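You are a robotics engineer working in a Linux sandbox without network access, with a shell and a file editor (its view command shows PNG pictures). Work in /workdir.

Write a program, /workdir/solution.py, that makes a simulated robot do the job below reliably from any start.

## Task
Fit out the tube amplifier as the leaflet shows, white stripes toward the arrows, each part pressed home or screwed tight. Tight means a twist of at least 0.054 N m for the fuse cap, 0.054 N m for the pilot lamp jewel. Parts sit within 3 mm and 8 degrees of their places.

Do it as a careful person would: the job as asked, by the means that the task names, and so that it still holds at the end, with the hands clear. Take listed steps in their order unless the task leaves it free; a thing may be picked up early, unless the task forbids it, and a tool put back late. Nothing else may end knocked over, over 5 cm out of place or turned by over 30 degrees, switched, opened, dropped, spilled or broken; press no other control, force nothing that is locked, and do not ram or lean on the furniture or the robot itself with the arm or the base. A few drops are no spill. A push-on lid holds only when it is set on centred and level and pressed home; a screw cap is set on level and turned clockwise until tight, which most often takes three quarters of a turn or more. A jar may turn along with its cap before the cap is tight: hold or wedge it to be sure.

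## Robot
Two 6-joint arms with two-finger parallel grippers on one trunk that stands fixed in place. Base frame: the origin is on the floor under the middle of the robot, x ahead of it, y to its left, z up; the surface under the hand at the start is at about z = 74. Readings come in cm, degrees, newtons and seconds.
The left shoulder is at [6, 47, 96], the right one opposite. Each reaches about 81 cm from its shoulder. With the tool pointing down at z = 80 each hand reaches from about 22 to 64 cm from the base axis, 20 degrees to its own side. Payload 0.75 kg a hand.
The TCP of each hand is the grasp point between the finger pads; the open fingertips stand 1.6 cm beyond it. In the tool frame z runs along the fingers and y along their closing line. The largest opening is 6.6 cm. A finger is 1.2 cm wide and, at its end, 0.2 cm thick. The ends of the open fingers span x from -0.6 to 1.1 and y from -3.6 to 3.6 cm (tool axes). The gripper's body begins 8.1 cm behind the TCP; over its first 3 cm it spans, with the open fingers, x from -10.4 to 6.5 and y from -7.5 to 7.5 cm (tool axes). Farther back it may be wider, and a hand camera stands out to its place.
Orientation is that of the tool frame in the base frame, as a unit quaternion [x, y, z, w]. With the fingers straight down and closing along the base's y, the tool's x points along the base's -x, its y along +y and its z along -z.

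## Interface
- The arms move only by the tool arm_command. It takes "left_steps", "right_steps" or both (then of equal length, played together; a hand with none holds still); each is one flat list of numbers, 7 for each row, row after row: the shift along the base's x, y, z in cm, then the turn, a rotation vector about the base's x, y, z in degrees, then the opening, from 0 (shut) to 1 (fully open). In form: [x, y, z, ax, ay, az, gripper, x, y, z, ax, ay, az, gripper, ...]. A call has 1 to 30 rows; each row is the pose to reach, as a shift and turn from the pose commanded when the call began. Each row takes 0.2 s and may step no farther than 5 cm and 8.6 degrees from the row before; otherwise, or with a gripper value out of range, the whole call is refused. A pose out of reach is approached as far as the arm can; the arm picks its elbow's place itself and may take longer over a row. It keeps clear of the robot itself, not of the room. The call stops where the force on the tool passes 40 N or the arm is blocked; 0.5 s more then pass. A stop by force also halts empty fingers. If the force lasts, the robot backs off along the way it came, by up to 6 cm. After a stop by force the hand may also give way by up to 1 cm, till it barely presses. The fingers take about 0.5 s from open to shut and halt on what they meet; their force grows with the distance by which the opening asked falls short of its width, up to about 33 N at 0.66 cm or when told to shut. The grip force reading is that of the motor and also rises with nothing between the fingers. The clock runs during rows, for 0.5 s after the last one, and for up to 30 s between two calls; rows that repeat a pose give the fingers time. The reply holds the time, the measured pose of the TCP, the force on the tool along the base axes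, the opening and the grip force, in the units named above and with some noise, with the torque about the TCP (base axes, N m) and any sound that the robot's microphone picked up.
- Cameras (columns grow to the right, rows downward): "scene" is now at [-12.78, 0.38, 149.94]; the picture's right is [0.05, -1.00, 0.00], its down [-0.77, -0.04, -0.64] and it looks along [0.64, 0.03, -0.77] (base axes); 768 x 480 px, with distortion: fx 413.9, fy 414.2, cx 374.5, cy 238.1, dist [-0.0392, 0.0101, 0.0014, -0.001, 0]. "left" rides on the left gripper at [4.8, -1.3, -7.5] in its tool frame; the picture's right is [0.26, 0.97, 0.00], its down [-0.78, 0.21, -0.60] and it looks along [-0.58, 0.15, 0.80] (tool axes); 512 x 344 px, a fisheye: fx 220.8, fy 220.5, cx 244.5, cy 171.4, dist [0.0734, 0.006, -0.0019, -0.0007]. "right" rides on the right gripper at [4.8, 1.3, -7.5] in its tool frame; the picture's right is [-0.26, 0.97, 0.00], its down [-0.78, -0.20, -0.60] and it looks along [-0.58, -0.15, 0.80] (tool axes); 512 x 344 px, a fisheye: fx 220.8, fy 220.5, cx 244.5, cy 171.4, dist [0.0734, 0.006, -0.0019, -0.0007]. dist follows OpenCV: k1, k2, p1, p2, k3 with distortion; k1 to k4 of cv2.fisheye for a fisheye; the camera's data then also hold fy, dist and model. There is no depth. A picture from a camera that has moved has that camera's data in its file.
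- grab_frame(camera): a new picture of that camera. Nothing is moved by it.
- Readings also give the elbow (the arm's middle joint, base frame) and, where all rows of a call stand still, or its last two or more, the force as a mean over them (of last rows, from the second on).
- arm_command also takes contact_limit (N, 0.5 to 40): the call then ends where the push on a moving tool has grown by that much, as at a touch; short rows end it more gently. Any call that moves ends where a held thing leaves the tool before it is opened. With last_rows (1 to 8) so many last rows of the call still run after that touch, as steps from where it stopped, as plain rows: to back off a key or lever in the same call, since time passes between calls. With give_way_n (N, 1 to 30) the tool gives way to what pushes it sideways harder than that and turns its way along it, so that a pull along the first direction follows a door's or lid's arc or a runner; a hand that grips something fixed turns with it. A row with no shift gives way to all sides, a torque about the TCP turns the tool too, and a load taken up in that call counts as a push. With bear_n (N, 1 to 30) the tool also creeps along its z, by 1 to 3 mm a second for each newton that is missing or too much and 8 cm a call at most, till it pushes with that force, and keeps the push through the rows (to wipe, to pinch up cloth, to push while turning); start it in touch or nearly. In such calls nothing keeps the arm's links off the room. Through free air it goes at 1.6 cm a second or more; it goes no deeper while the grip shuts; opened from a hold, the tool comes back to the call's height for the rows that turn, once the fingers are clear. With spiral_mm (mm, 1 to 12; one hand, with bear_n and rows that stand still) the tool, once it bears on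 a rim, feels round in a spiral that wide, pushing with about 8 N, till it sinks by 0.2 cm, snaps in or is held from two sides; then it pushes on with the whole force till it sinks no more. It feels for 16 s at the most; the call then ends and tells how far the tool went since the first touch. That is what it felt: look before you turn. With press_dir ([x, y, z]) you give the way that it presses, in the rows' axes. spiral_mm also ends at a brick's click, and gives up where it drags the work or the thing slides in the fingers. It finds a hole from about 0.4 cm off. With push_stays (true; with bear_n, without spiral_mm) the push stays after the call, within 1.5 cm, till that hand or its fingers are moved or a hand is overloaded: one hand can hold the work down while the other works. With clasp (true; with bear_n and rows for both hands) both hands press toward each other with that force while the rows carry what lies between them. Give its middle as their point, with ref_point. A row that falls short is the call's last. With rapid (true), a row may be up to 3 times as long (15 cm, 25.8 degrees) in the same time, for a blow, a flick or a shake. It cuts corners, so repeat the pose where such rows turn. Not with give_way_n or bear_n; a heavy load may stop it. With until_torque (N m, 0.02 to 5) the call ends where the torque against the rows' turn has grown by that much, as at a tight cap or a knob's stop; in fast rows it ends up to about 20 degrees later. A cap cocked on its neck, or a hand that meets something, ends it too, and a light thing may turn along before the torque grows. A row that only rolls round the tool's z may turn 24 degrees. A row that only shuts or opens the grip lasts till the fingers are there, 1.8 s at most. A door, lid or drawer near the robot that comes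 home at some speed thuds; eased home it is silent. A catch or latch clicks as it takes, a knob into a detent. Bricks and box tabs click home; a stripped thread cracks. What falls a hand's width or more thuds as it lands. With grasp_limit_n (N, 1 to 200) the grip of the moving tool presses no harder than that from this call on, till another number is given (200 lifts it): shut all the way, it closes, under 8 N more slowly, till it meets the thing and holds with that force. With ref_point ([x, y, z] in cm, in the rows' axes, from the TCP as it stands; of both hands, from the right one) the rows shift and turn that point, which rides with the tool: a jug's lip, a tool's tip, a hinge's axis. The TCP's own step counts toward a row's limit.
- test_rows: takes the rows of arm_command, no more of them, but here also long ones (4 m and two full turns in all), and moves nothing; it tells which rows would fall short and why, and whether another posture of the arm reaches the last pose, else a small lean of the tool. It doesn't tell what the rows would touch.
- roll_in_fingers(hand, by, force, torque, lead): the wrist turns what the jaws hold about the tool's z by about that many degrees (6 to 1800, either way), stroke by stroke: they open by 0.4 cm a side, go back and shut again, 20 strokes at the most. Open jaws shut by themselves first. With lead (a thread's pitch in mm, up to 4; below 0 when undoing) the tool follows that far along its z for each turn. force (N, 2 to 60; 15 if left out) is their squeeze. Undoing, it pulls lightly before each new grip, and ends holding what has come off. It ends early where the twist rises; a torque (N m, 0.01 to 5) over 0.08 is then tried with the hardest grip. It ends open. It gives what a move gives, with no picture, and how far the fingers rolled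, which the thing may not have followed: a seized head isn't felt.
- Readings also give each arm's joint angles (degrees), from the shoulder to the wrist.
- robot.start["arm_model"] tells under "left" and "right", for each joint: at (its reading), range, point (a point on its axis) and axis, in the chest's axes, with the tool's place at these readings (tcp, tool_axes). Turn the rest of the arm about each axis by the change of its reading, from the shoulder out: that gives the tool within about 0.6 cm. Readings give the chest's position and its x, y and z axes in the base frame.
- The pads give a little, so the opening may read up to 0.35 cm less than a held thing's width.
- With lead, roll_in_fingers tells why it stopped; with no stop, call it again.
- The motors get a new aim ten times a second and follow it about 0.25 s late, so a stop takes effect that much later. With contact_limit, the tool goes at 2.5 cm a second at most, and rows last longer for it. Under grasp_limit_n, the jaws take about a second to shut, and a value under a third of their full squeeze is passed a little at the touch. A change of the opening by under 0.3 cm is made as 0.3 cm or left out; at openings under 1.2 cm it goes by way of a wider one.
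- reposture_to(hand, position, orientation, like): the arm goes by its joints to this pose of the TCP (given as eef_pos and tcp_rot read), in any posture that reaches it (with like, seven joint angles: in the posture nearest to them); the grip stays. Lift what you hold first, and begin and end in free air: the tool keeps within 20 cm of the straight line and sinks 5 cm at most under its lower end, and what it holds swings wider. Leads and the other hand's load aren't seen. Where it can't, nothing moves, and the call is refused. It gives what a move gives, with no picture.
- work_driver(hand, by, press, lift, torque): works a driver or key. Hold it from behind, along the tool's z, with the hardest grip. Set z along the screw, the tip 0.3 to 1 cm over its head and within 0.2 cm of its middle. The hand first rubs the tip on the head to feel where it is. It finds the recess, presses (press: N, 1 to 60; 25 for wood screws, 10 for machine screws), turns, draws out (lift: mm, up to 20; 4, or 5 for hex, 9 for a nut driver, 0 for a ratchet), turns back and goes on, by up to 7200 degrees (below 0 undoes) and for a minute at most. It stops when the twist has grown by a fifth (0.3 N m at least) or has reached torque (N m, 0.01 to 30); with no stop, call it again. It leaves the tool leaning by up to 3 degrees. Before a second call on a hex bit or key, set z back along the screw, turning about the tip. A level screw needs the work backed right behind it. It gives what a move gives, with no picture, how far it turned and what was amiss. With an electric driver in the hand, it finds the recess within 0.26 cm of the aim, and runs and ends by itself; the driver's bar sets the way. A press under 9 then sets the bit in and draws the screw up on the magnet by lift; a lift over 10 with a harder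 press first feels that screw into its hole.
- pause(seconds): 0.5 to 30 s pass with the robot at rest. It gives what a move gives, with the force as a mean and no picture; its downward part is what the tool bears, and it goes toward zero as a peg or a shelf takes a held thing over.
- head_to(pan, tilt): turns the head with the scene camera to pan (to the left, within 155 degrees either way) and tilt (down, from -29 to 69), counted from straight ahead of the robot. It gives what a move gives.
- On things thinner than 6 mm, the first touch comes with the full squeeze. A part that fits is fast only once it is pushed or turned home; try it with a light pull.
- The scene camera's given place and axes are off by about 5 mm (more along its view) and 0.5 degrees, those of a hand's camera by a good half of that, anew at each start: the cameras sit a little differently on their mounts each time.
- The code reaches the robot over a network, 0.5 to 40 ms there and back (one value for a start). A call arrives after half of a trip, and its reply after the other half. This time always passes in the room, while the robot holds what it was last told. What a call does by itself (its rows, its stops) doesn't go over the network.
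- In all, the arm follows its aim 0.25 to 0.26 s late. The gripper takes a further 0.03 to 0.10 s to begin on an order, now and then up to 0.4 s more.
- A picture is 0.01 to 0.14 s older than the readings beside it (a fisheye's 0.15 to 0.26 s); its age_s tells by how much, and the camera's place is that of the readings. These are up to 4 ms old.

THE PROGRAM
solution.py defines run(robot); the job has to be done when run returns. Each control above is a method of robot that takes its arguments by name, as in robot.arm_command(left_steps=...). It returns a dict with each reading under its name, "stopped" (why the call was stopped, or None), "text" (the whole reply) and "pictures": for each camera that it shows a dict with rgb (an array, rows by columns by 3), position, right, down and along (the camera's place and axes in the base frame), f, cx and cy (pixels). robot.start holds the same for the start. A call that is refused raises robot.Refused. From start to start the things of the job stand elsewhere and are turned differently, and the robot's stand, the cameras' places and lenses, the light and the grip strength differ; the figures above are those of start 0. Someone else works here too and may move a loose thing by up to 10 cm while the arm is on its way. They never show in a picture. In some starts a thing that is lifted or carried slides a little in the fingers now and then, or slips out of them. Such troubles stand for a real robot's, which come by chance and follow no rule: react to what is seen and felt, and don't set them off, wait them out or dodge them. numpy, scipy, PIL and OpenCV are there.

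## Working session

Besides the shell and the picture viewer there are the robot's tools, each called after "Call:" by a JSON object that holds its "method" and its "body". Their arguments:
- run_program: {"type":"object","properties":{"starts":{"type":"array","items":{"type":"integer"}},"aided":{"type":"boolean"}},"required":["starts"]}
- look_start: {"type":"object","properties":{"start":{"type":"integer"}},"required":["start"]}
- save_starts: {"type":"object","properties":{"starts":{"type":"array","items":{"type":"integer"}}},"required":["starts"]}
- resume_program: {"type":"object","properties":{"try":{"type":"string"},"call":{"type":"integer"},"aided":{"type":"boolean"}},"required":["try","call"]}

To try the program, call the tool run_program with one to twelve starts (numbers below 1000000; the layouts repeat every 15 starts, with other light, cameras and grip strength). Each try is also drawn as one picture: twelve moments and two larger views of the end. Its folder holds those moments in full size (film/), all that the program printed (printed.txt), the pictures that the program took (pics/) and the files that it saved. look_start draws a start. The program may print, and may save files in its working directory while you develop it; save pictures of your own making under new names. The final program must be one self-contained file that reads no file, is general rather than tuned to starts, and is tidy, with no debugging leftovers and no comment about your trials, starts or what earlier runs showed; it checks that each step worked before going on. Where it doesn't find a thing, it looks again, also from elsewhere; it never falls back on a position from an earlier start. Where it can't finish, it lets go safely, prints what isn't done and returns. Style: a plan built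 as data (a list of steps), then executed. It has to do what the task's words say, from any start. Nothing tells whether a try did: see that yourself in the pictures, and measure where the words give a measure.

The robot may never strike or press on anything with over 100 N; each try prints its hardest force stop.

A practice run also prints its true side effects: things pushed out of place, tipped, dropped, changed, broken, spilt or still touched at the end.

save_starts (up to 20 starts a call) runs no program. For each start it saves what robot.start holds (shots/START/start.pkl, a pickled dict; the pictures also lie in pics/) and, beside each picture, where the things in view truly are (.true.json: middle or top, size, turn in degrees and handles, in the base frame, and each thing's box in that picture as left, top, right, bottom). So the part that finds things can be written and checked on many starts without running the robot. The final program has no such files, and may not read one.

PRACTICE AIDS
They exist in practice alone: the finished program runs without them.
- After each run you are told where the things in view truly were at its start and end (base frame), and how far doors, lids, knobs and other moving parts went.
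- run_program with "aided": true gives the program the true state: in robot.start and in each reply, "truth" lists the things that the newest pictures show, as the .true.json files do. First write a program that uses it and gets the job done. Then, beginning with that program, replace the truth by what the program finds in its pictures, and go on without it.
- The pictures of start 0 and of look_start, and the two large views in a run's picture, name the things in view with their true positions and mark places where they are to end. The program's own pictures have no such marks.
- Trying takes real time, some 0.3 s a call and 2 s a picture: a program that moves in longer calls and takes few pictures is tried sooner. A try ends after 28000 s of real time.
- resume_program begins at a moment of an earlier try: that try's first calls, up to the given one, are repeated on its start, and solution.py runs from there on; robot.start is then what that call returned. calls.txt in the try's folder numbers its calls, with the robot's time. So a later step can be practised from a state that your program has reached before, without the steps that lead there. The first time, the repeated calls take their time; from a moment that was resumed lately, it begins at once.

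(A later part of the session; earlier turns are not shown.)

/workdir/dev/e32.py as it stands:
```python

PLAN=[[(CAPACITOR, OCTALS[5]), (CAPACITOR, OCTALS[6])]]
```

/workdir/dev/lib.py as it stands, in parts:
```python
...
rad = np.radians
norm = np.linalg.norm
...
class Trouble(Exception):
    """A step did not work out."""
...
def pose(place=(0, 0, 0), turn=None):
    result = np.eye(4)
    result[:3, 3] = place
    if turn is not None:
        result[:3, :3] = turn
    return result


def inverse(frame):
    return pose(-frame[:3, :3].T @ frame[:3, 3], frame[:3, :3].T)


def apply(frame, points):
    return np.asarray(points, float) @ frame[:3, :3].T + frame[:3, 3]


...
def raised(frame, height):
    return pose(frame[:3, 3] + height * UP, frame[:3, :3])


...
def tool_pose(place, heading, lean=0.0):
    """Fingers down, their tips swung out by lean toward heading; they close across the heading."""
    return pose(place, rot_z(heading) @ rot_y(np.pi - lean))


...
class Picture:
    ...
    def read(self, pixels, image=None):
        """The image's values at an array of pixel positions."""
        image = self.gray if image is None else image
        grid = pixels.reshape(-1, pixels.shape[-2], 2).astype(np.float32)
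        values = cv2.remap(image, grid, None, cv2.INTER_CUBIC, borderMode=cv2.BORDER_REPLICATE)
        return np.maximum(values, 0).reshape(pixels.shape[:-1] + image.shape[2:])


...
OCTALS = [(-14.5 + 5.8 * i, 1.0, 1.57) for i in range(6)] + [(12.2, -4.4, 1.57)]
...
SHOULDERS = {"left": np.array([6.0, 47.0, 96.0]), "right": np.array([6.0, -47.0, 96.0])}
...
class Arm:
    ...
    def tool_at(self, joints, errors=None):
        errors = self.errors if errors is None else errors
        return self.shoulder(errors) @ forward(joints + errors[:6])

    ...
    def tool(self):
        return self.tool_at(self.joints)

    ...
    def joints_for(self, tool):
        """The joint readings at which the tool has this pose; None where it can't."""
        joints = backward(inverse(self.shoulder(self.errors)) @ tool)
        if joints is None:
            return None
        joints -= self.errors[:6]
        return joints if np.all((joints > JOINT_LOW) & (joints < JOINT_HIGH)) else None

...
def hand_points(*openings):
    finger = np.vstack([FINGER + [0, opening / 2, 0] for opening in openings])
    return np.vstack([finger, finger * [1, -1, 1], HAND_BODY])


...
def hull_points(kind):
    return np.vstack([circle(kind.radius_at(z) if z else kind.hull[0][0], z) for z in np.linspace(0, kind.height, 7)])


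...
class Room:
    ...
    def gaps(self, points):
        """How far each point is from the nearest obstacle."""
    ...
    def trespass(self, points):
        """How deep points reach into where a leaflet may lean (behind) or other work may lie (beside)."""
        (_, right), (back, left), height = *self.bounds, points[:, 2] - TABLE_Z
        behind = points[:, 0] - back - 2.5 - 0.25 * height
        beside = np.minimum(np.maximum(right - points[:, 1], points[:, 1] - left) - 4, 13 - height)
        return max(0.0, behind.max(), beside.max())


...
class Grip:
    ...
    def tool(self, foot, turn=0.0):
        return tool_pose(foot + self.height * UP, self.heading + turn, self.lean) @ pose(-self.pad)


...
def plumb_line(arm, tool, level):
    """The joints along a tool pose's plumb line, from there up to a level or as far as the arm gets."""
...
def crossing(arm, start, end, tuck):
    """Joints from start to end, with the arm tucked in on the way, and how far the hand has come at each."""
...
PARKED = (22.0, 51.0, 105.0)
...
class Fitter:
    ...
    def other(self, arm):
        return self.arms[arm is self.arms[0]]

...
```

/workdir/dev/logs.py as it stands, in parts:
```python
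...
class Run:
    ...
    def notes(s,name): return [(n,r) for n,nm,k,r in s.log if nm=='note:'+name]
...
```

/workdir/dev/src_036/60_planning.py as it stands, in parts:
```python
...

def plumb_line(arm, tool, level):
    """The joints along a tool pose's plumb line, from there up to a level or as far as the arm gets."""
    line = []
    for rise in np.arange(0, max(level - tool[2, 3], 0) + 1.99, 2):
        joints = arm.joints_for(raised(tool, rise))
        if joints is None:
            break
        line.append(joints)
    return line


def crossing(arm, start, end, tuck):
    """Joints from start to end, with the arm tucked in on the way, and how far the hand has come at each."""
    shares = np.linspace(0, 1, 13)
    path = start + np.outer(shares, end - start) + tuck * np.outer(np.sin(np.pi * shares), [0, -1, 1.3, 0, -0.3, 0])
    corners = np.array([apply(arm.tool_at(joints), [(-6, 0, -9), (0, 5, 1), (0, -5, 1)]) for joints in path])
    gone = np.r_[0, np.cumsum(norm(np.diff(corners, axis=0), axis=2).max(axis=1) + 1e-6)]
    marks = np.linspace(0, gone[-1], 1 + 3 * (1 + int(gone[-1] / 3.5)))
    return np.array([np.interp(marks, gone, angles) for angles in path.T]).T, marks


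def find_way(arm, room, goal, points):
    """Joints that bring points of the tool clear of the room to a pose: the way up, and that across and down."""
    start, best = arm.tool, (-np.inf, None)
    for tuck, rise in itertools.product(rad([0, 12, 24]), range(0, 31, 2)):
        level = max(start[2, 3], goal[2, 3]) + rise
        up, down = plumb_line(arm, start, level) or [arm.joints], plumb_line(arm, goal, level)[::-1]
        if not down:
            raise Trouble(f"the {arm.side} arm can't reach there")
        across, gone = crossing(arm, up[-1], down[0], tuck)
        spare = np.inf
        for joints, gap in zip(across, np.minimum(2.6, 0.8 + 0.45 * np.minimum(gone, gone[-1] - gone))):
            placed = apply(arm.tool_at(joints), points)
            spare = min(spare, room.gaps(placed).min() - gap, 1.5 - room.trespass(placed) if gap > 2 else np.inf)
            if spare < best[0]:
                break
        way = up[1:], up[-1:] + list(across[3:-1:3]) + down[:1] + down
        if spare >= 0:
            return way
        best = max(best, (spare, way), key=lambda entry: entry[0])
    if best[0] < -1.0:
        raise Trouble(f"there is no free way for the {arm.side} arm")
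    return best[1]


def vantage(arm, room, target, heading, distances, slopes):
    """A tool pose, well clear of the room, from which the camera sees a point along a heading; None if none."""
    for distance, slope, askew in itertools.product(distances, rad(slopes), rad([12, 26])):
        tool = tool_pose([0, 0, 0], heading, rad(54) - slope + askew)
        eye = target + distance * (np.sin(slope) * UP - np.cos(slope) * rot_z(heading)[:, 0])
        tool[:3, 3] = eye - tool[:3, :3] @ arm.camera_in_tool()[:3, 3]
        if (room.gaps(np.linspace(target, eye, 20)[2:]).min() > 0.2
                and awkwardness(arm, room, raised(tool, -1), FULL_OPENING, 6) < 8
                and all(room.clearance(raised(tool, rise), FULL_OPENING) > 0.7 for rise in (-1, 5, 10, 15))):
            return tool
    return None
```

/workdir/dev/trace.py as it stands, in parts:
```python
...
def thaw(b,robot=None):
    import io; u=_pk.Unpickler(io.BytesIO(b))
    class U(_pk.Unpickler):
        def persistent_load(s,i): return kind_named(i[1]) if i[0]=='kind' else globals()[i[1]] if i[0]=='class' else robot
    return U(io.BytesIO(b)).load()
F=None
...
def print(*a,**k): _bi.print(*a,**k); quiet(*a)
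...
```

```bash
cd /workdir && cat dev/logs.py | head -60; cat src/50_bench.py
```

```text
import sys,pickle,glob,os; sys.path.insert(0,'/workdir/dev')
from lib import *; from mont import mont
np.set_printoptions(precision=2,suppress=True,linewidth=220)
def load(run):
    f=open(f'/workdir/runs/{run}/log.pkl','rb'); out=[]
    while True:
        try: out.append(pickle.load(f))
        except EOFError: return out
def picfiles(run,cam):
    return sorted(glob.glob(f'/workdir/runs/{run}/pics/*_{cam}.png'),key=lambda a:int(os.path.basename(a).split('_')[0]))
def pictures(run,log=None):
    """call number -> Picture"""
    log=log or load(run); out={}; fs={c:picfiles(run,c) for c in ('left','right','scene')}; k={c:0 for c in fs}
    if not log[0][3]['pictures']:
        for c in fs: k[c]=len(fs[c])-sum(c in r.get('pictures',{}) for n,nm,kw,r in log if not nm.startswith('note'))
    for n,name,kw,rep in log:
        if name.startswith('note'): continue
        if 'left_eef_pos' in rep: last=rep
        for c,p in rep.get('pictures',{}).items():
            if k[c]>=len(fs[c]): continue
            out[(n,c) if name=='start' else n]=(c,p,fs[c][k[c]],last); k[c]+=1
    return out
def getpic(e):
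    c,p,f=e[:3]; P=Picture({**p,'rgb':cv2.imread(f)[...,::-1]}); P.cam=c; P.file=f; return P
def readpose(rep,h): return pose(rep[h+'_eef_pos'],Rotation.from_quat(rep[h+'_tcp_rot']).as_matrix())
class FakeRobot:
    def __init__(s,start): s.start=start
def arms_of(log,n=None):
    st=[r for k,nm,kw,r in log if nm=='note:state' and (n is None or k<=n)][-1]; arms={}
    for s in st[0]:
        a=arms[s]=Arm.__new__(Arm); a.side=s; a.sign=1 if s=='left' else -1
        a.errors,a.mount,a.aim,a.way=st[0][s][:4]; a.sounds=[]; a.take(log[0][3])
    return (arms,)+tuple(st[1:])
def posed(e,arms):
    p=getpic(e); a=arms[p.cam]; a.take(e[3]); p.joints=a.joints; p.opening=a.opening; p.tool=a.tool_at(p.joints); p.pose=p.tool@a.camera_in_tool(); p.hands=[(p.tool,p.opening)]; return p
def canvas(p,s=3,gamma=0.7):
    im=np.clip(255*(p.rgb[...,::-1]/255.)**gamma,0,255).astype(np.uint8); return cv2.resize(im,None,fx=s,fy=s,interpolation=cv2.INTER_CUBIC)
def draw(im,px,s=3,col=(0,255,0),closed=False):
    cv2.polylines(im,[np.round(((np.asarray(px)+.5)*s-.5)*16).astype(np.int32)],closed,col,1,cv2.LINE_AA,4)
def ring(r,z,n=40):
    a=np.linspace(0,2*np.pi,n); return np.c_[r*np.cos(a),r*np.sin(a),z+0*a]
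def truth_at(log,n):
    return [r for k,nm,kw,r in log if k<=n and not nm.startswith('note') and 'truth' in r][-1]['truth']

def crop(im,p,pt,half,s):
    u,v=p.project(np.array(pt,float)); u=int(np.clip(u*s,0,im.shape[1]));v=int(np.clip(v*s,0,im.shape[0])); im=cv2.copyMakeBorder(im,half,half,half,half,0); return im[v:v+2*half,u:u+2*half].copy()
def overlay(p,kind,F,s=5,half=200,gamma=0.75,both=False):
    im=canvas(p,s,gamma); raw=im.copy(); pcs=apply(F,edges_of(kind,apply(inverse(F),p.pose[:3,3])))
    hid=np.zeros(len(pcs),bool)
    for t,o in p.hands: hid|=behind_fingers(p,pcs,t,o).any(axis=1)
    for c,h in zip(pcs,hid): draw(im,p.project(c[1:3]),s,(0,0,255) if h else (0,255,0))
    c=apply(F,[0,0,kind.height/2])
    return np.hstack([crop(raw,p,c,half,s),crop(im,p,c,half,s)]) if both else crop(im,p,c,half,s)

from types import SimpleNamespace as NS
KINDS={k.name:k for k in (POWER,RECTIFIER,CAPACITOR,PREAMP,FUSE,FUSE_CAP,SHIELD,JEWEL,KNOB)}
TN={POWER:'power',RECTIFIER:'rectif',CAPACITOR:'capac',PREAMP:'preamp',SHIELD:'shield',KNOB:'knob',FUSE:'fuse',FUSE_CAP:'fuse cap',JEWEL:'jewel'}
class Run:
    def __init__(s,run):
        s.name=run=run if '_' in run else [os.path.basename(r) for r in glob.glob('/workdir/runs/*_start'+run)][-1]
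# ---------------------------------------------------------------- what stands where

GROUND = (np.array([18.0, -60.0]), (62, 120), 0.3)  # the corner, size and step of the grid that is searched
FIXTURES = ([(place, 1.7) for place in OCTALS] + [(place, 1.3) for place in NOVALS] + [(place, 0.3) for place in SHAFTS]
            + [(FUSE_HOLDER, 0.65), ((*FUSE_HOLDER[:2], 1.0), 1.1), (LAMP, 0.62)])
TRANSFORMERS = ((0, 8.4, 0), (17.5, 3.0), PLATE_Z + 6.7)


@dataclass(eq=False)
class Part:
    """A part. odds holds the log-odds of its stripe lying at each degree round it, counted from its frame's -y."""
    kind: Kind
    frame: np.ndarray
    rack: int = None  # the number of the rack that it comes from
    fitted: bool = False
    odds: np.ndarray = field(default_factory=lambda: np.zeros(360))
    viewed: list = field(default_factory=list)  # the headings along which its stripe has been looked for

    @property
    def place(self):
        return self.frame[:3, 3]

    @property
    def certainty(self):
        """By what log-odds the stripe faces -y rather than any other way."""
        return self.odds[0] - self.odds[12:-12].max()

    def posts(self):
        heights = np.linspace(self.kind.height - 0.05, 0, 16)
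        radii = np.maximum.accumulate(self.kind.radius_at(heights - heights[-2] / 2))
        return [(*apply(self.frame, [0, 0, z])[:2], radius, self.place[2] + z)
                for z, radius, above in zip(heights, radii, np.r_[-1, radii]) if radius > above + 0.02]

    def sight_stripe(self, frame, picture, others, held=False):
        """Weigh what a picture shows of the stripe; tells the turn that the part's frame has to follow.

        A held part may have turned a little in the fingers, and its pictures are too alike to be added up.
        """
        odds = maximum_filter1d(stripe_signs(self.kind, frame, picture, others) @ STRIPE_WEIGHTS, 5, mode="wrap")
        odds = gaussian_filter(np.maximum(odds, -3), 1.5, mode="wrap")
        if held:
            odds += np.max([np.roll(self.odds, turn) - 0.5 * (turn / 4) ** 2 for turn in range(-40, 41)], axis=0)
        else:
            odds = self.odds = self.odds + odds
        near = np.argmax(odds + 0.01 * gaussian_filter(odds, 25, mode="wrap")) + np.arange(-9, 10)
        best = round(np.average(near, weights=np.exp(odds[near % 360] / 3)))
        self.odds = np.roll(self.odds, -best)
        return pose(turn=rot_z(rad(best)))

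    def worth_of_view(self, heading):
        """How much a look along a heading promises to tell about the stripe."""
        aside = wrap(yaw_of(self.frame) + rad(np.arange(90, 450)) - heading)
        chance = np.exp((self.odds - self.odds.max()) / 3) @ np.exp(-(aside / rad(35)) ** 2)
        novelty = np.prod(1 - np.exp(-(wrap(np.array(self.viewed) - heading) / rad(14)) ** 2))
        return chance * novelty * (1 - 0.1 * abs(heading))

    def doubt_stripe(self):
        self.odds, self.viewed = 0.1 * self.odds, []


class Bench:
    """What is known of the chassis, the racks and the parts."""

    def __init__(self):
        self.chassis, self.racks, self.parts, self.bounds = None, {}, [], None
        self.unplaced = set(range(len(RACKS)))  # the racks that have to be looked for
        self.decoys = []  # the kinds and places of parts that a close look did not bear out

    def others(self, part):
        return [other for other in self.parts if other is not part]

    def waiting(self, kind):
        return [part for part in self.parts if part.kind is kind and not part.fitted]

    def room(self, without=None, arm=None):
        posts = [(*apply(self.chassis, place)[:2], radius, PLATE_Z + place[2]) for place, radius in FIXTURES]
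        posts += [post for part in self.others(without) for post in part.posts()]
        blocks = [(self.chassis, CHASSIS_HALF, PLATE_Z - FLOOR_SLACK),
                  (self.chassis @ pose(TRANSFORMERS[0]), *TRANSFORMERS[1:])]
        blocks += [(frame, half, RACK_Z - FLOOR_SLACK) for frame, half in self.racks.values()]
        return Room(posts, blocks, self.bounds, arm)

    def taken(self, places):
        """Which level places lie under the chassis or a rack."""
        racks = [rack for number, rack in self.racks.items() if number not in self.unplaced]
        return np.any([np.all(abs((places - frame[:2, 3]) @ frame[:2, :2]) < half, axis=-1)
                       for frame, half in [(self.chassis, CHASSIS_HALF), *racks]], axis=0)

    def doubt(self, part):
        """Note that a part is not where it was thought to be."""
        self.decoys.append((part.kind, part.place))
        if part.rack is not None:
            self.unplaced.add(part.rack)

    def find_rack(self, picture, number):
        """Find a rack by the pattern of the parts that are still in it, and place these."""
        (half, members), (corner, size, step) = RACKS[number], GROUND
        former = [part for part in self.parts if part.rack == number and not part.fitted]
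        if former:
            members = [(part.kind, apply(inverse(self.racks[number][0]), part.place)[:2]) for part in former]
        places = corner + step * np.indices(np.round(np.array(size) / step).astype(int)).transpose(1, 2, 0)
        maps = {kind: np.clip(probe_map(picture, kind.probe, kind.stand, *GROUND), 0, 1.1) for kind in dict(members)}
        free = ~self.taken(places)
        if former:
            free &= norm(places - self.racks[number][0][:2, 3], axis=-1) < 24
        for trial in range(-bool(former), 4):  # first where it was, if it was seen before
            frame = self.racks[number][0] if trial < 0 else best_placing(
                [(maps[kind] * free, place) for kind, place in members], corner, step, rad(np.arange(0, 360, 3)))[0]
            parts = [Part(kind, pose(apply(frame, [*place, kind.stand])), number) for kind, place in members]
            fits = []
            for part in parts:
                part.frame, fit = fit_part(part.kind, part.frame, [picture], shifts(0.3, 0.3),
                                           [other for other in parts if other is not part], RACK_Z)
                fits.append(fit / part.kind.clarity)
            if np.mean(fits) > 0.75:
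                self.racks[number] = frame, half
                self.unplaced.remove(number)
                self.parts = [part for part in self.parts if part not in former] + parts
                return
            if trial >= 0:
                free &= norm(places - frame[:2, 3], axis=-1) > 10

    def find_loose(self, picture, kind):
        """Add the parts of a kind that stand on the table and are not known yet."""
        corner, _, step = GROUND
        missing, found = LOOSE_PARTS[kind] - sum(part.kind is kind for part in self.parts), []
        for place, strength in peaks(probe_map(picture, kind.probe, kind.stand, *GROUND), corner, step, 0.25):
            known = self.taken(place) or any(norm(place - part.place[:2]) < 1.5 for part in self.parts)
            misled = sum(other is kind and norm(place - decoy[:2]) < 1.5 for other, decoy in self.decoys)
            if missing and len(found) < 8 and not known and misled < 2:
                frame, fit = fit_part(kind, pose([*place, kind.stand]), [picture], shifts(0.25, 0.25), self.parts)
                found.append((strength * fit ** 2, fit, frame))
        for _, fit, frame in sorted(found, key=lambda entry: -entry[0])[:missing]:
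            if fit > 0.85 * kind.clarity:
                self.parts.append(Part(kind, frame))

    def search(self, picture):
        """Add what a picture shows of the things that are missing; tells whether all are known now."""
        for number in sorted(self.unplaced):
            self.find_rack(picture, number)
        for kind in LOOSE_PARTS:
            self.find_loose(picture, kind)
        self.mark_bounds()
        return not self.unplaced and sum(part.rack is None for part in self.parts) == sum(LOOSE_PARTS.values())

    def mark_bounds(self):
        corners = [apply(frame, [x * half[0], y * half[1], 0]) for x in (-1, 1) for y in (-1, 1)
                   for frame, half in [(self.chassis, CHASSIS_HALF), *self.racks.values()]]
        places = np.array(corners + [part.place for part in self.parts])[:, :2]
        self.bounds = places.min(axis=0), places.max(axis=0)

    def locate(self, part, pictures, spread, least=0.36):
        """Improve the place of a standing part from close pictures; False if they don't show it there."""
        floor = RACK_Z if part.kind.stand > TABLE_Z else 0.0
        frame, fit = fit_part(part.kind, part.frame, pictures, shifts(spread, spread, 0.12), self.others(part), floor)
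        if fit < least:
            return False
        part.frame = raised(frame, part.kind.stand - frame[2, 3])
        return True

    def chassis_in(self, picture):
        """Where a hand's picture shows the chassis; where it is known to be, if too little of it is in sight."""
        fix = fix_on_chassis(picture, inverse(self.chassis) @ picture.pose, 0.12, rad(0.25), others=self.parts)
        return self.chassis if fix is None else picture.pose @ inverse(fix.camera)
```

```bash
cd /workdir && cat > dev/t64.py <<'E'
from logs import *
import sys
exec(open('/workdir/dev/trace.py').read().split('F=None')[0])
R=Run(sys.argv[1]); k=int(sys.argv[2])
sn=[(n,x) for n,x in R.notes('snap') if x[0][0]=='recover']
n,x=sn[k]; F=thaw(x[1]); arm=F.arms[1]
print(n,arm.tool[:3,3],np.degrees(arm.joints),F.bench.bounds, F.other(arm).tool[:3,3])
load=F.loads.get(arm)
points=hand_points(arm.opening)
if load: points=np.vstack([points,apply(load.held,hull_points(load.part.kind))])
room=F.bench.room(load and load.part,F.other(arm))
if load:
    seat=F.bench.chassis@pose([*OCTALS[6][:2],0.2]); goal=raised(seat@inverse(load.held),1.37+2.5)
else: goal=tool_pose(np.multiply(PARKED,[1,arm.sign,1]),0)
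start=arm.tool
print('goal',goal[:3,3],np.degrees(arm.joints_for(goal)))
for tuck, rise in itertools.product(rad([0, 12, 24]), range(0, 31, 4)):
    level = max(start[2, 3], goal[2, 3]) + rise
    up, down = plumb_line(arm, start, level) or [arm.joints], plumb_line(arm, goal, level)[::-1]
    across, gone = crossing(arm, up[-1], down[0], tuck)
    G=[];T=[]
    for joints, gap in zip(across, np.minimum(2.6, 0.8 + 0.45 * np.minimum(gone, gone[-1] - gone))):
        placed = apply(arm.tool_at(joints), points); g=room.gaps(placed)
        G.append((g.min()-gap,len(G),*placed[g.argmin()].round(1))); T.append((1.5-room.trespass(placed) if gap>2 else 9,len(T)))
    print('%.0f %d up %d down %d n %d'%(np.degrees(tuck),rise,len(up),len(down),len(across)),np.array(min(G)),np.array(min(T)),np.degrees(up[-1]).round())
E
python3 dev/t64.py 038_start104 0; python3 dev/t64.py 038_start104 -1;  python3 dev/t64.py 038_start95 0
```

```text
96 [ 65.1  -42.67  86.02] [  7.84  52.27  45.33 -10.03  74.53  65.36] (array([ 28.33, -46.12]), array([72.63, 45.28])) [ 22.33  50.83 104.99]
goal [ 51.86 -15.27  92.23] [37.78 36.98 61.71 -8.   70.1  47.21]
0 0 up 5 down 1 n 31 [ -3.62   4.    64.2  -36.9   85.3 ] [1.5 3. ] [  8.  53.  29. -10.  90.  62.]
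0 4 up 5 down 3 n 31 [ -3.46   4.    64.1  -37.    85.8 ] [1.5 3. ] [  8.  53.  29. -10.  90.  62.]
0 8 up 5 down 5 n 34 [ -3.22   4.    64.1  -37.3   86.3 ] [1.5 3. ] [  8.  53.  29. -10.  90.  62.]
0 12 up 5 down 7 n 34 [ -3.03   4.    64.1  -37.3   86.7 ] [1.5 3. ] [  8.  53.  29. -10.  90.  62.]
0 16 up 5 down 7 n 34 [ -3.03   4.    64.1  -37.3   86.7 ] [1.5 3. ] [  8.  53.  29. -10.  90.  62.]
0 20 up 5 down 7 n 34 [ -3.03   4.    64.1  -37.3   86.7 ] [1.5 3. ] [  8.  53.  29. -10.  90.  62.]
0 24 up 5 down 7 n 34 [ -3.03   4.    64.1  -37.3   86.7 ] [1.5 3. ] [  8.  53.  29. -10.  90.  62.]
0 28 up 5 down 7 n 34 [ -3.03   4.    64.1  -37.3   86.7 ] [1.5 3. ] [  8.  53.  29. -10.  90.  62.]
12 0 up 5 down 1 n 34 [ -2.92   5.    64.   -37.2   86.8 ] [1.5 3. ] [  8.  53.  29. -10.  90.  62.]
12 4 up 5 down 3 n 34 [ -2.44   4.    64.5  -38.2   87.  ] [1.5 3. ] [  8.  53.  29. -10.  90.  62.]
12 8 up 5 down 5 n 34 [ -2.27   4.    64.5  -38.3   87.4 ] [1.5 3. ] [  8.  53.  29. -10.  90.  62.]
12 12 up 5 down 7 n 34 [ -1.95   4.    64.6  -38.3   87.7 ] [1.5 3. ] [  8.  53.  29. -10.  90.  62.]
12 16 up 5 down 7 n 34 [ -1.95   4.    64.6  -38.3   87.7 ] [1.5 3. ] [  8.  53.  29. -10.  90.  62.]
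12 20 up 5 down 7 n 34 [ -1.95   4.    64.6  -38.3   87.7 ] [1.5 3. ] [  8.  53.  29. -10.  90.  62.]
12 24 up 5 down 7 n 34 [ -1.95   4.    64.6  -38.3   87.7 ] [1.5 3. ] [  8.  53.  29. -10.  90.  62.]
12 28 up 5 down 7 n 34 [ -1.95   4.    64.6  -38.3   87.7 ] [1.5 3. ] [  8.  53.  29. -10.  90.  62.]
24 0 up 5 down 1 n 37 [ -1.76   4.    63.8  -38.7   87.5 ] [1.5 3. ] [  8.  53.  29. -10.  90.  62.]
24 4 up 5 down 3 n 37 [ -1.53   4.    63.9  -38.8   87.8 ] [1.5 3. ] [  8.  53.  29. -10.  90.  62.]
24 8 up 5 down 5 n 37 [ -1.31   4.    64.   -39.    88.  ] [1.5 3. ] [  8.  53.  29. -10.  90.  62.]
24 12 up 5 down 7 n 37 [ -1.09   4.    64.1  -39.    88.3 ] [1.5 3. ] [  8.  53.  29. -10.  90.  62.]
24 16 up 5 down 7 n 37 [ -1.09   4.    64.1  -39.    88.3 ] [1.5 3. ] [  8.  53.  29. -10.  90.  62.]
24 20 up 5 down 7 n 37 [ -1.09   4.    64.1  -39.    88.3 ] [1.5 3. ] [  8.  53.  29. -10.  90.  62.]
24 24 up 5 down 7 n 37 [ -1.09   4.    64.1  -39.    88.3 ] [1.5 3. ] [  8.  53.  29. -10.  90.  62.]
24 28 up 5 down 7 n 37 [ -1.09   4.    64.1  -39.    88.3 ] [1.5 3. ] [  8.  53.  29. -10.  90.  62.]
228 [ 64.8  -42.79  84.34] [ 4.38 64.1  24.59  0.28 90.75 77.87] (array([ 28.33, -46.12]), array([72.63, 45.28])) [ 22.33  50.83 104.99]
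goal [ 22. -51. 105.] [-14.08 -37.66 124.91   0.83  90.27 -12.45]
0 0 up 1 down 1 n 52 [ -1.2   1.   66.6 -42.1  83.7] [1.5 3. ] [ 4. 64. 25.  0. 91. 78.]
0 4 up 1 down 3 n 55 [ -1.17   1.    66.6  -42.1   83.7 ] [1.5 3. ] [ 4. 64. 25.  0. 91. 78.]
0 8 up 1 down 5 n 55 [ -1.16   1.    66.6  -42.1   83.7 ] [1.5 3. ] [ 4. 64. 25.  0. 91. 78.]
0 12 up 1 down 7 n 58 [ -1.14   1.    66.6  -42.    83.7 ] [1.5 3. ] [ 4. 64. 25.  0. 91. 78.]
0 16 up 1 down 9 n 58 [ -1.13   1.    66.6  -42.    83.7 ] [1.5 3. ] [ 4. 64. 25.  0. 91. 78.]
0 20 up 1 down 9 n 58 [ -1.13   1.    66.6  -42.    83.7 ] [1.5 3. ] [ 4. 64. 25.  0. 91. 78.]
0 24 up 1 down 9 n 58 [ -1.13   1.    66.6  -42.    83.7 ] [1.5 3. ] [ 4. 64. 25.  0. 91. 78.]
0 28 up 1 down 9 n 58 [ -1.13   1.    66.6  -42.    83.7 ] [1.5 3. ] [ 4. 64. 25.  0. 91. 78.]
12 0 up 1 down 1 n 52 [ -1.2   1.   66.6 -42.   83.7] [1.5 3. ] [ 4. 64. 25.  0. 91. 78.]
12 4 up 1 down 3 n 52 [ -1.18   1.    66.6  -42.    83.7 ] [1.5 3. ] [ 4. 64. 25.  0. 91. 78.]
12 8 up 1 down 5 n 55 [ -1.16   1.    66.6  -42.    83.7 ] [1.5 3. ] [ 4. 64. 25.  0. 91. 78.]
12 12 up 1 down 7 n 55 [ -1.15   1.    66.6  -42.    83.7 ] [1.5 3. ] [ 4. 64. 25.  0. 91. 78.]
12 16 up 1 down 9 n 58 [ -1.14   1.    66.6  -42.    83.7 ] [1.5 3. ] [ 4. 64. 25.  0. 91. 78.]
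12 20 up 1 down 9 n 58 [ -1.14   1.    66.6  -42.    83.7 ] [1.5 3. ] [ 4. 64. 25.  0. 91. 78.]
12 24 up 1 down 9 n 58 [ -1.14   1.    66.6  -42.    83.7 ] [1.5 3. ] [ 4. 64. 25.  0. 91. 78.]
12 28 up 1 down 9 n 58 [ -1.14   1.    66.6  -42.    83.7 ] [1.5 3. ] [ 4. 64. 25.  0. 91. 78.]
24 0 up 1 down 1 n 52 [ -1.2   1.   66.5 -42.   83.7] [1.5 3. ] [ 4. 64. 25.  0. 91. 78.]
24 4 up 1 down 3 n 52 [ -1.18   1.    66.6  -42.    83.7 ] [1.5 3. ] [ 4. 64. 25.  0. 91. 78.]
24 8 up 1 down 5 n 52 [ -1.17   1.    66.6  -42.    83.7 ] [1.5 3. ] [ 4. 64. 25.  0. 91. 78.]
24 12 up 1 down 7 n 55 [ -1.16   1.    66.6  -42.    83.7 ] [1.5 3. ] [ 4. 64. 25.  0. 91. 78.]
24 16 up 1 down 9 n 55 [ -1.15   1.    66.6  -42.    83.8 ] [1.5 3. ] [ 4. 64. 25.  0. 91. 78.]
24 20 up 1 down 9 n 55 [ -1.15   1.    66.6  -42.    83.8 ] [1.5 3. ] [ 4. 64. 25.  0. 91. 78.]
24 24 up 1 down 9 n 55 [ -1.15   1.    66.6  -42.    83.8 ] [1.5 3. ] [ 4. 64. 25.  0. 91. 78.]
24 28 up 1 down 9 n 55 [ -1.15   1.    66.6  -42.    83.8 ] [1.5 3. ] [ 4. 64. 25.  0. 91. 78.]
105 [ 65.4  -40.61  86.05] [  9.91  55.    40.14 -11.64  80.85  63.36] (array([ 28.46, -44.02]), array([68.57, 47.08])) [ 22.39  51.21 105.09]
goal [ 46.71 -12.8   91.96] [ 43.92  32.93  69.33 -11.18  71.87  56.43]
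0 0 up 4 down 1 n 34 [ -3.99  27.    51.9  -14.9   83.9 ] [1.5 3. ] [ 10.  55.  28. -11.  93.  61.]
0 4 up 4 down 3 n 34 [ -4.04  27.    51.8  -15.    87.2 ] [1.5 3. ] [ 10.  55.  28. -11.  93.  61.]
0 8 up 4 down 5 n 37 [ -3.86   5.    65.   -34.7   85.  ] [1.5 3. ] [ 10.  55.  28. -11.  93.  61.]
0 12 up 4 down 7 n 37 [ -3.65   5.    65.   -34.7   85.5 ] [1.5 3. ] [ 10.  55.  28. -11.  93.  61.]
0 16 up 4 down 9 n 37 [ -3.62   5.    65.   -34.7   86.  ] [1.5 3. ] [ 10.  55.  28. -11.  93.  61.]
0 20 up 4 down 9 n 37 [ -3.62   5.    65.   -34.7   86.  ] [1.5 3. ] [ 10.  55.  28. -11.  93.  61.]
0 24 up 4 down 9 n 37 [ -3.62   5.    65.   -34.7   86.  ] [1.5 3. ] [ 10.  55.  28. -11.  93.  61.]
0 28 up 4 down 9 n 37 [ -3.62   5.    65.   -34.7   86.  ] [1.5 3. ] [ 10.  55.  28. -11.  93.  61.]
12 0 up 4 down 1 n 34 [ -3.16   5.    64.   -34.9   85.4 ] [1.5 3. ] [ 10.  55.  28. -11.  93.  61.]
12 4 up 4 down 3 n 34 [ -3.01   5.    64.   -35.1   85.9 ] [1.5 3. ] [ 10.  55.  28. -11.  93.  61.]
12 8 up 4 down 5 n 34 [ -2.88   5.    64.   -35.2   86.4 ] [1.5 3. ] [ 10.  55.  28. -11.  93.  61.]
12 12 up 4 down 7 n 37 [ -2.8   5.   64.3 -35.6  86.6] [1.5 3. ] [ 10.  55.  28. -11.  93.  61.]
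12 16 up 4 down 9 n 37 [ -2.74   5.    64.3  -35.6   87.  ] [1.5 3. ] [ 10.  55.  28. -11.  93.  61.]
12 20 up 4 down 9 n 37 [ -2.74   5.    64.3  -35.6   87.  ] [1.5 3. ] [ 10.  55.  28. -11.  93.  61.]
12 24 up 4 down 9 n 37 [ -2.74   5.    64.3  -35.6   87.  ] [1.5 3. ] [ 10.  55.  28. -11.  93.  61.]
12 28 up 4 down 9 n 37 [ -2.74   5.    64.3  -35.6   87.  ] [1.5 3. ] [ 10.  55.  28. -11.  93.  61.]
24 0 up 4 down 1 n 37 [ -2.13   5.    63.3  -35.9   86.4 ] [1.5 3. ] [ 10.  55.  28. -11.  93.  61.]
24 4 up 4 down 3 n 37 [ -2.    4.   64.1 -36.7  86.2] [1.5 3. ] [ 10.  55.  28. -11.  93.  61.]
24 8 up 4 down 5 n 37 [ -1.91   4.    64.1  -36.8   86.5 ] [1.5 3. ] [ 10.  55.  28. -11.  93.  61.]
24 12 up 4 down 7 n 40 [ -1.83   5.    63.8  -36.5   87.2 ] [1.5 3. ] [ 10.  55.  28. -11.  93.  61.]
24 16 up 4 down 9 n 40 [ -1.78   5.    63.9  -36.5   87.5 ] [1.5 3. ] [ 10.  55.  28. -11.  93.  61.]
24 20 up 4 down 9 n 40 [ -1.78   5.    63.9  -36.5   87.5 ] [1.5 3. ] [ 10.  55.  28. -11.  93.  61.]
24 24 up 4 down 9 n 40 [ -1.78   5.    63.9  -36.5   87.5 ] [1.5 3. ] [ 10.  55.  28. -11.  93.  61.]
24 28 up 4 down 9 n 40 [ -1.78   5.    63.9  -36.5   87.5 ] [1.5 3. ] [ 10.  55.  28. -11.  93.  61.]
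```

```bash
cd /workdir && python3 - <<'E'
p='src/60_planning.py'
s=open(p).read()
old=s[s.index('def plumb_line('):s.index('def crossing(')]
new='''def way_up(arm, tool, level):
    """The joints from a tool pose up to a level: along its plumb line, then drawn in as the reach ends."""
    line, inward = [], (SHOULDERS[arm.side] - tool[:3, 3]) * [1, 1, 0]
    for rise in np.arange(0, max(level - tool[2, 3], 0) + 1.99, 2):
        for _ in range(12 if rise else 1):
            joints = arm.joints_for(raised(tool, rise))
            if joints is not None:
                break
            tool = pose(0.1 * inward / norm(inward)) @ tool
        else:
            break
        line.append(joints)
    return line


'''
s=s.replace(old,new)
old=s[s.index('def find_way('):s.index('def vantage(')]
new='''def find_way(arm, room, goal, points):
    """Joints that bring points of the tool clear of the room to a pose: the way up, and that across and down."""
    start, best = arm.tool, (-np.inf, None)
    for tuck, rise in itertools.product(rad([0, 12, 24]), range(0, 31, 2)):
        level = max(start[2, 3], goal[2, 3]) + rise
        up, down = way_up(arm, start, level) or [arm.joints], way_up(arm, goal, level)[::-1]
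        if not down:
            raise Trouble(f"the {arm.side} arm can't reach there")
        across, gone = crossing(arm, up[-1], down[0], tuck)
        needs = [(joints, 0.3) for end, line in ((start, up), (goal, down)) for joints in line
                 if norm(arm.tool_at(joints)[:2, 3] - end[:2, 3]) > 0.25]
        needs += zip(across, np.minimum(2.6, 0.8 + 0.45 * np.minimum(gone, gone[-1] - gone)))
        spare = np.inf
        for joints, gap in needs:
            placed = apply(arm.tool_at(joints), points)
            spare = min(spare, room.gaps(placed).min() - gap, 1.5 - room.trespass(placed) if gap > 2 else np.inf)
            if spare < best[0]:
                break
        way = up[1:], up[-1:] + list(across[3:-1:3]) + down[:1] + down
        if spare >= 0:
            return way
        best = max(best, (spare, way), key=lambda entry: entry[0])
    if best[0] < -1.0:
        raise Trouble(f"there is no free way for the {arm.side} arm")
    return best[1]


'''
s=s.replace(old,new)
open(p,'w').write(s)
E
grep -n plumb_line src/*.py; ./build.sh dev/trace.py dev/go_on.py dev/e32.py
cat > dev/t64.py <<'E'
from logs import *
import sys,time
exec(open('/workdir/dev/trace.py').read().split('F=None')[0])
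R=Run(sys.argv[1]); k=int(sys.argv[2])
sn=[(n,x) for n,x in R.notes('snap') if x[0][0]=='recover']
n,x=sn[k]; F=thaw(x[1]); arm=F.arms[1]
load=F.loads.get(arm)
points=hand_points(arm.opening)
if load: points=np.vstack([points,apply(load.held,hull_points(load.part.kind))])
room=F.bench.room(load and load.part,F.other(arm))
if load:
    seat=F.bench.chassis@pose([*OCTALS[6][:2],0.2]); goal=raised(seat@inverse(load.held),1.37+2.5)
else: goal=tool_pose(np.multiply(PARKED,[1,arm.sign,1]),0)
t=time.time(); up,on=find_way(arm,room,goal,points); print(time.time()-t)
for j in [arm.joints]+up+on: print(arm.tool_at(j)[:3,3],np.degrees(j).round(),'%.1f'%room.gaps(apply(arm.tool_at(j),points)).min())
E
python3 dev/t64.py 038_start104 0; python3 dev/t64.py 038_start104 -1;  python3 dev/t64.py 038_start95 0
```

```text
0.06701827049255371
[ 65.1  -42.67  86.02] [  8.  52.  45. -10.  75.  65.] 1.9
[ 65.1  -42.67  88.02] [  8.  52.  43. -10.  78.  65.] 2.0
[ 65.1  -42.67  90.02] [  8.  51.  40. -10.  81.  64.] 2.0
[ 65.1  -42.67  92.02] [  8.  52.  35. -10.  85.  63.] 2.0
[ 65.1  -42.67  94.02] [  8.  53.  29. -10.  90.  62.] 2.6
[ 64.9  -42.68  96.02] [  8.  54.  22. -10.  95.  61.] 3.0
[ 64.1  -42.74  98.02] [  8.  52.  24. -10.  97.  61.] 3.8
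[ 63.3  -42.8  100.02] [  8.  50.  23. -10.  99.  61.] 5.4
[ 62.41 -42.87 102.02] [  8.  48.  23. -10. 101.  61.] 20.1
[ 62.41 -42.87 102.02] [  8.  48.  23. -10. 101.  61.] 20.1
[ 62.14 -39.9  101.89] [ 11.  46.  26. -10.  99.  59.] 19.9
[ 61.69 -36.95 101.74] [ 14.  45.  28. -10.  98.  57.] 19.8
[ 61.07 -34.03 101.59] [17. 44. 30. -9. 96. 56.] 19.6
[ 60.26 -31.14 101.42] [20. 43. 33. -9. 95. 54.] 19.5
[ 59.28 -28.31 101.25] [23. 42. 35. -9. 93. 53.] 9.0
[ 58.13 -25.54 101.06] [26. 41. 37. -9. 91. 51.] 6.5
[ 56.81 -22.84 100.87] [29. 40. 40. -8. 90. 50.] 4.4
[ 55.32 -20.22 100.67] [32. 39. 42. -8. 88. 48.] 3.5
[ 53.67 -17.7  100.45] [35. 38. 44. -8. 87. 47.] 3.3
[ 51.86 -15.27 100.23] [38. 37. 47. -8. 85. 45.] 4.1
[ 51.86 -15.27 100.23] [38. 37. 47. -8. 85. 45.] 4.1
[ 51.86 -15.27  98.23] [38. 36. 52. -8. 81. 46.] 2.9
[ 51.86 -15.27  96.23] [38. 36. 56. -8. 77. 46.] 2.7
[ 51.86 -15.27  94.23] [38. 36. 59. -8. 73. 47.] 2.7
[ 51.86 -15.27  92.23] [38. 37. 62. -8. 70. 47.] 2.5
0.014633893966674805
[ 64.8  -42.79  84.34] [ 4. 64. 25.  0. 91. 78.] 0.4
[ 64.6  -42.8   86.34] [ 4. 63. 22.  0. 94. 78.] 1.1
[ 64.2  -42.83  88.34] [ 4. 61. 23.  0. 96. 78.] 3.0
[ 63.7  -42.87  90.34] [ 4. 59. 23.  0. 97. 78.] 3.8
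[ 63.21 -42.9   92.34] [ 4. 57. 23.  0. 99. 78.] 4.9
[ 62.61 -42.95  94.34] [  4.  55.  23.   0. 101.  78.] 19.2
[ 61.91 -43.    96.34] [  4.  53.  23.   0. 103.  78.] 21.2
[ 61.11 -43.05  98.34] [  4.  51.  24.   0. 105.  78.] 23.2
[ 60.31 -43.11 100.34] [  4.  49.  23.   0. 107.  78.] 25.2
[ 59.42 -43.17 102.34] [  4.  47.  22.   0. 110.  78.] 27.2
[ 58.32 -43.25 104.34] [  4.  44.  24.   0. 111.  78.] 29.2
[ 57.22 -43.33 106.34] [  4.  42.  23.   0. 114.  78.] 31.2
[ 57.22 -43.33 106.34] [  4.  42.  23.   0. 114.  78.] 31.2
[ 55.29 -44.91 108.4 ] [  3.  35.  33.   0. 112.  69.] 33.3
[ 52.9  -46.4  110.12] [  1.  28.  42.   0. 109.  61.] 35.1
[ 50.19 -47.69 111.41] [ -1.  21.  51.   0. 107.  53.] 36.4
[ 47.32 -48.77 112.25] [ -2.  14.  60.   0. 105.  45.] 37.2
[ 44.36 -49.64 112.68] [ -4.   7.  68.   0. 103.  38.] 37.6
[ 41.36 -50.31 112.74] [ -5.   1.  76.   1. 102.  31.] 37.7
[ 38.37 -50.81 112.45] [ -7.  -5.  83.   1. 100.  24.] 37.4
[ 35.42 -51.15 111.85] [ -8. -11.  91.   1.  98.  18.] 36.8
[ 32.54 -51.35 110.98] [ -9. -16.  98.   1.  96.  12.] 36.0
[ 29.75 -51.41 109.83] [-10. -22. 105.   1.  95.   5.] 34.8
[ 27.05 -51.37 108.45] [-12. -27. 112.   1.  93.  -1.] 33.4
[ 24.46 -51.23 106.83] [-13. -32. 118.   1.  92.  -7.] 31.8
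[ 22. -51. 105.] [-14. -38. 125.   1.  90. -12.] 30.0
[ 22. -51. 105.] [-14. -38. 125.   1.  90. -12.] 30.0
0.0809636116027832
[ 65.4  -40.61  86.05] [ 10.  55.  40. -12.  81.  63.] 1.9
[ 65.4  -40.61  88.05] [ 10.  55.  37. -12.  84.  63.] 2.0
[ 65.4  -40.61  90.05] [ 10.  55.  33. -11.  88.  62.] 2.0
[ 65.4  -40.61  92.05] [ 10.  55.  28. -11.  93.  61.] 2.1
[ 65.1  -40.64  94.05] [ 10.  56.  24. -12.  96.  60.] 2.7
[ 64.51 -40.7   96.05] [ 10.  54.  23. -12.  99.  60.] 3.2
[ 63.81 -40.78  98.05] [ 10.  52.  22. -12. 101.  60.] 4.2
[ 63.01 -40.86 100.05] [ 10.  50.  22. -12. 103.  59.] 5.9
[ 63.01 -40.86 100.05] [ 10.  50.  22. -12. 103.  59.] 5.9
[ 62.44 -37.89 100.14] [ 13.  49.  25. -12. 102.  59.] 4.8
[ 61.68 -34.97 100.21] [ 16.  47.  28. -12. 100.  58.] 4.8
[ 60.72 -32.1  100.27] [ 19.  45.  31. -11.  99.  58.] 5.3
[ 59.57 -29.3  100.3 ] [ 22.  43.  35. -11.  97.  57.] 6.9
[ 58.24 -26.59 100.31] [ 25.  42.  38. -11.  95.  57.] 9.2
[ 56.72 -23.97 100.31] [ 28.  40.  41. -11.  94.  56.] 7.4
[ 55.03 -21.47 100.28] [ 31.  38.  44. -11.  92.  56.] 4.9
[ 53.18 -19.09 100.23] [ 34.  37.  47. -11.  91.  55.] 3.4
[ 51.17 -16.84 100.16] [ 38.  35.  50. -11.  89.  55.] 3.3
[ 49.01 -14.74 100.07] [ 41.  33.  54. -11.  87.  54.] 3.2
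[ 46.71 -12.8   99.96] [ 44.  31.  57. -11.  86.  54.] 4.1
[ 46.71 -12.8   99.96] [ 44.  31.  57. -11.  86.  54.] 4.1
[ 46.71 -12.8   97.96] [ 44.  31.  61. -11.  82.  55.] 2.9
[ 46.71 -12.8   95.96] [ 44.  32.  64. -11.  78.  55.] 2.7
[ 46.71 -12.8   93.96] [ 44.  32.  67. -11.  75.  56.] 2.7
[ 46.71 -12.8   91.96] [ 44.  33.  69. -11.  72.  56.] 2.5
```

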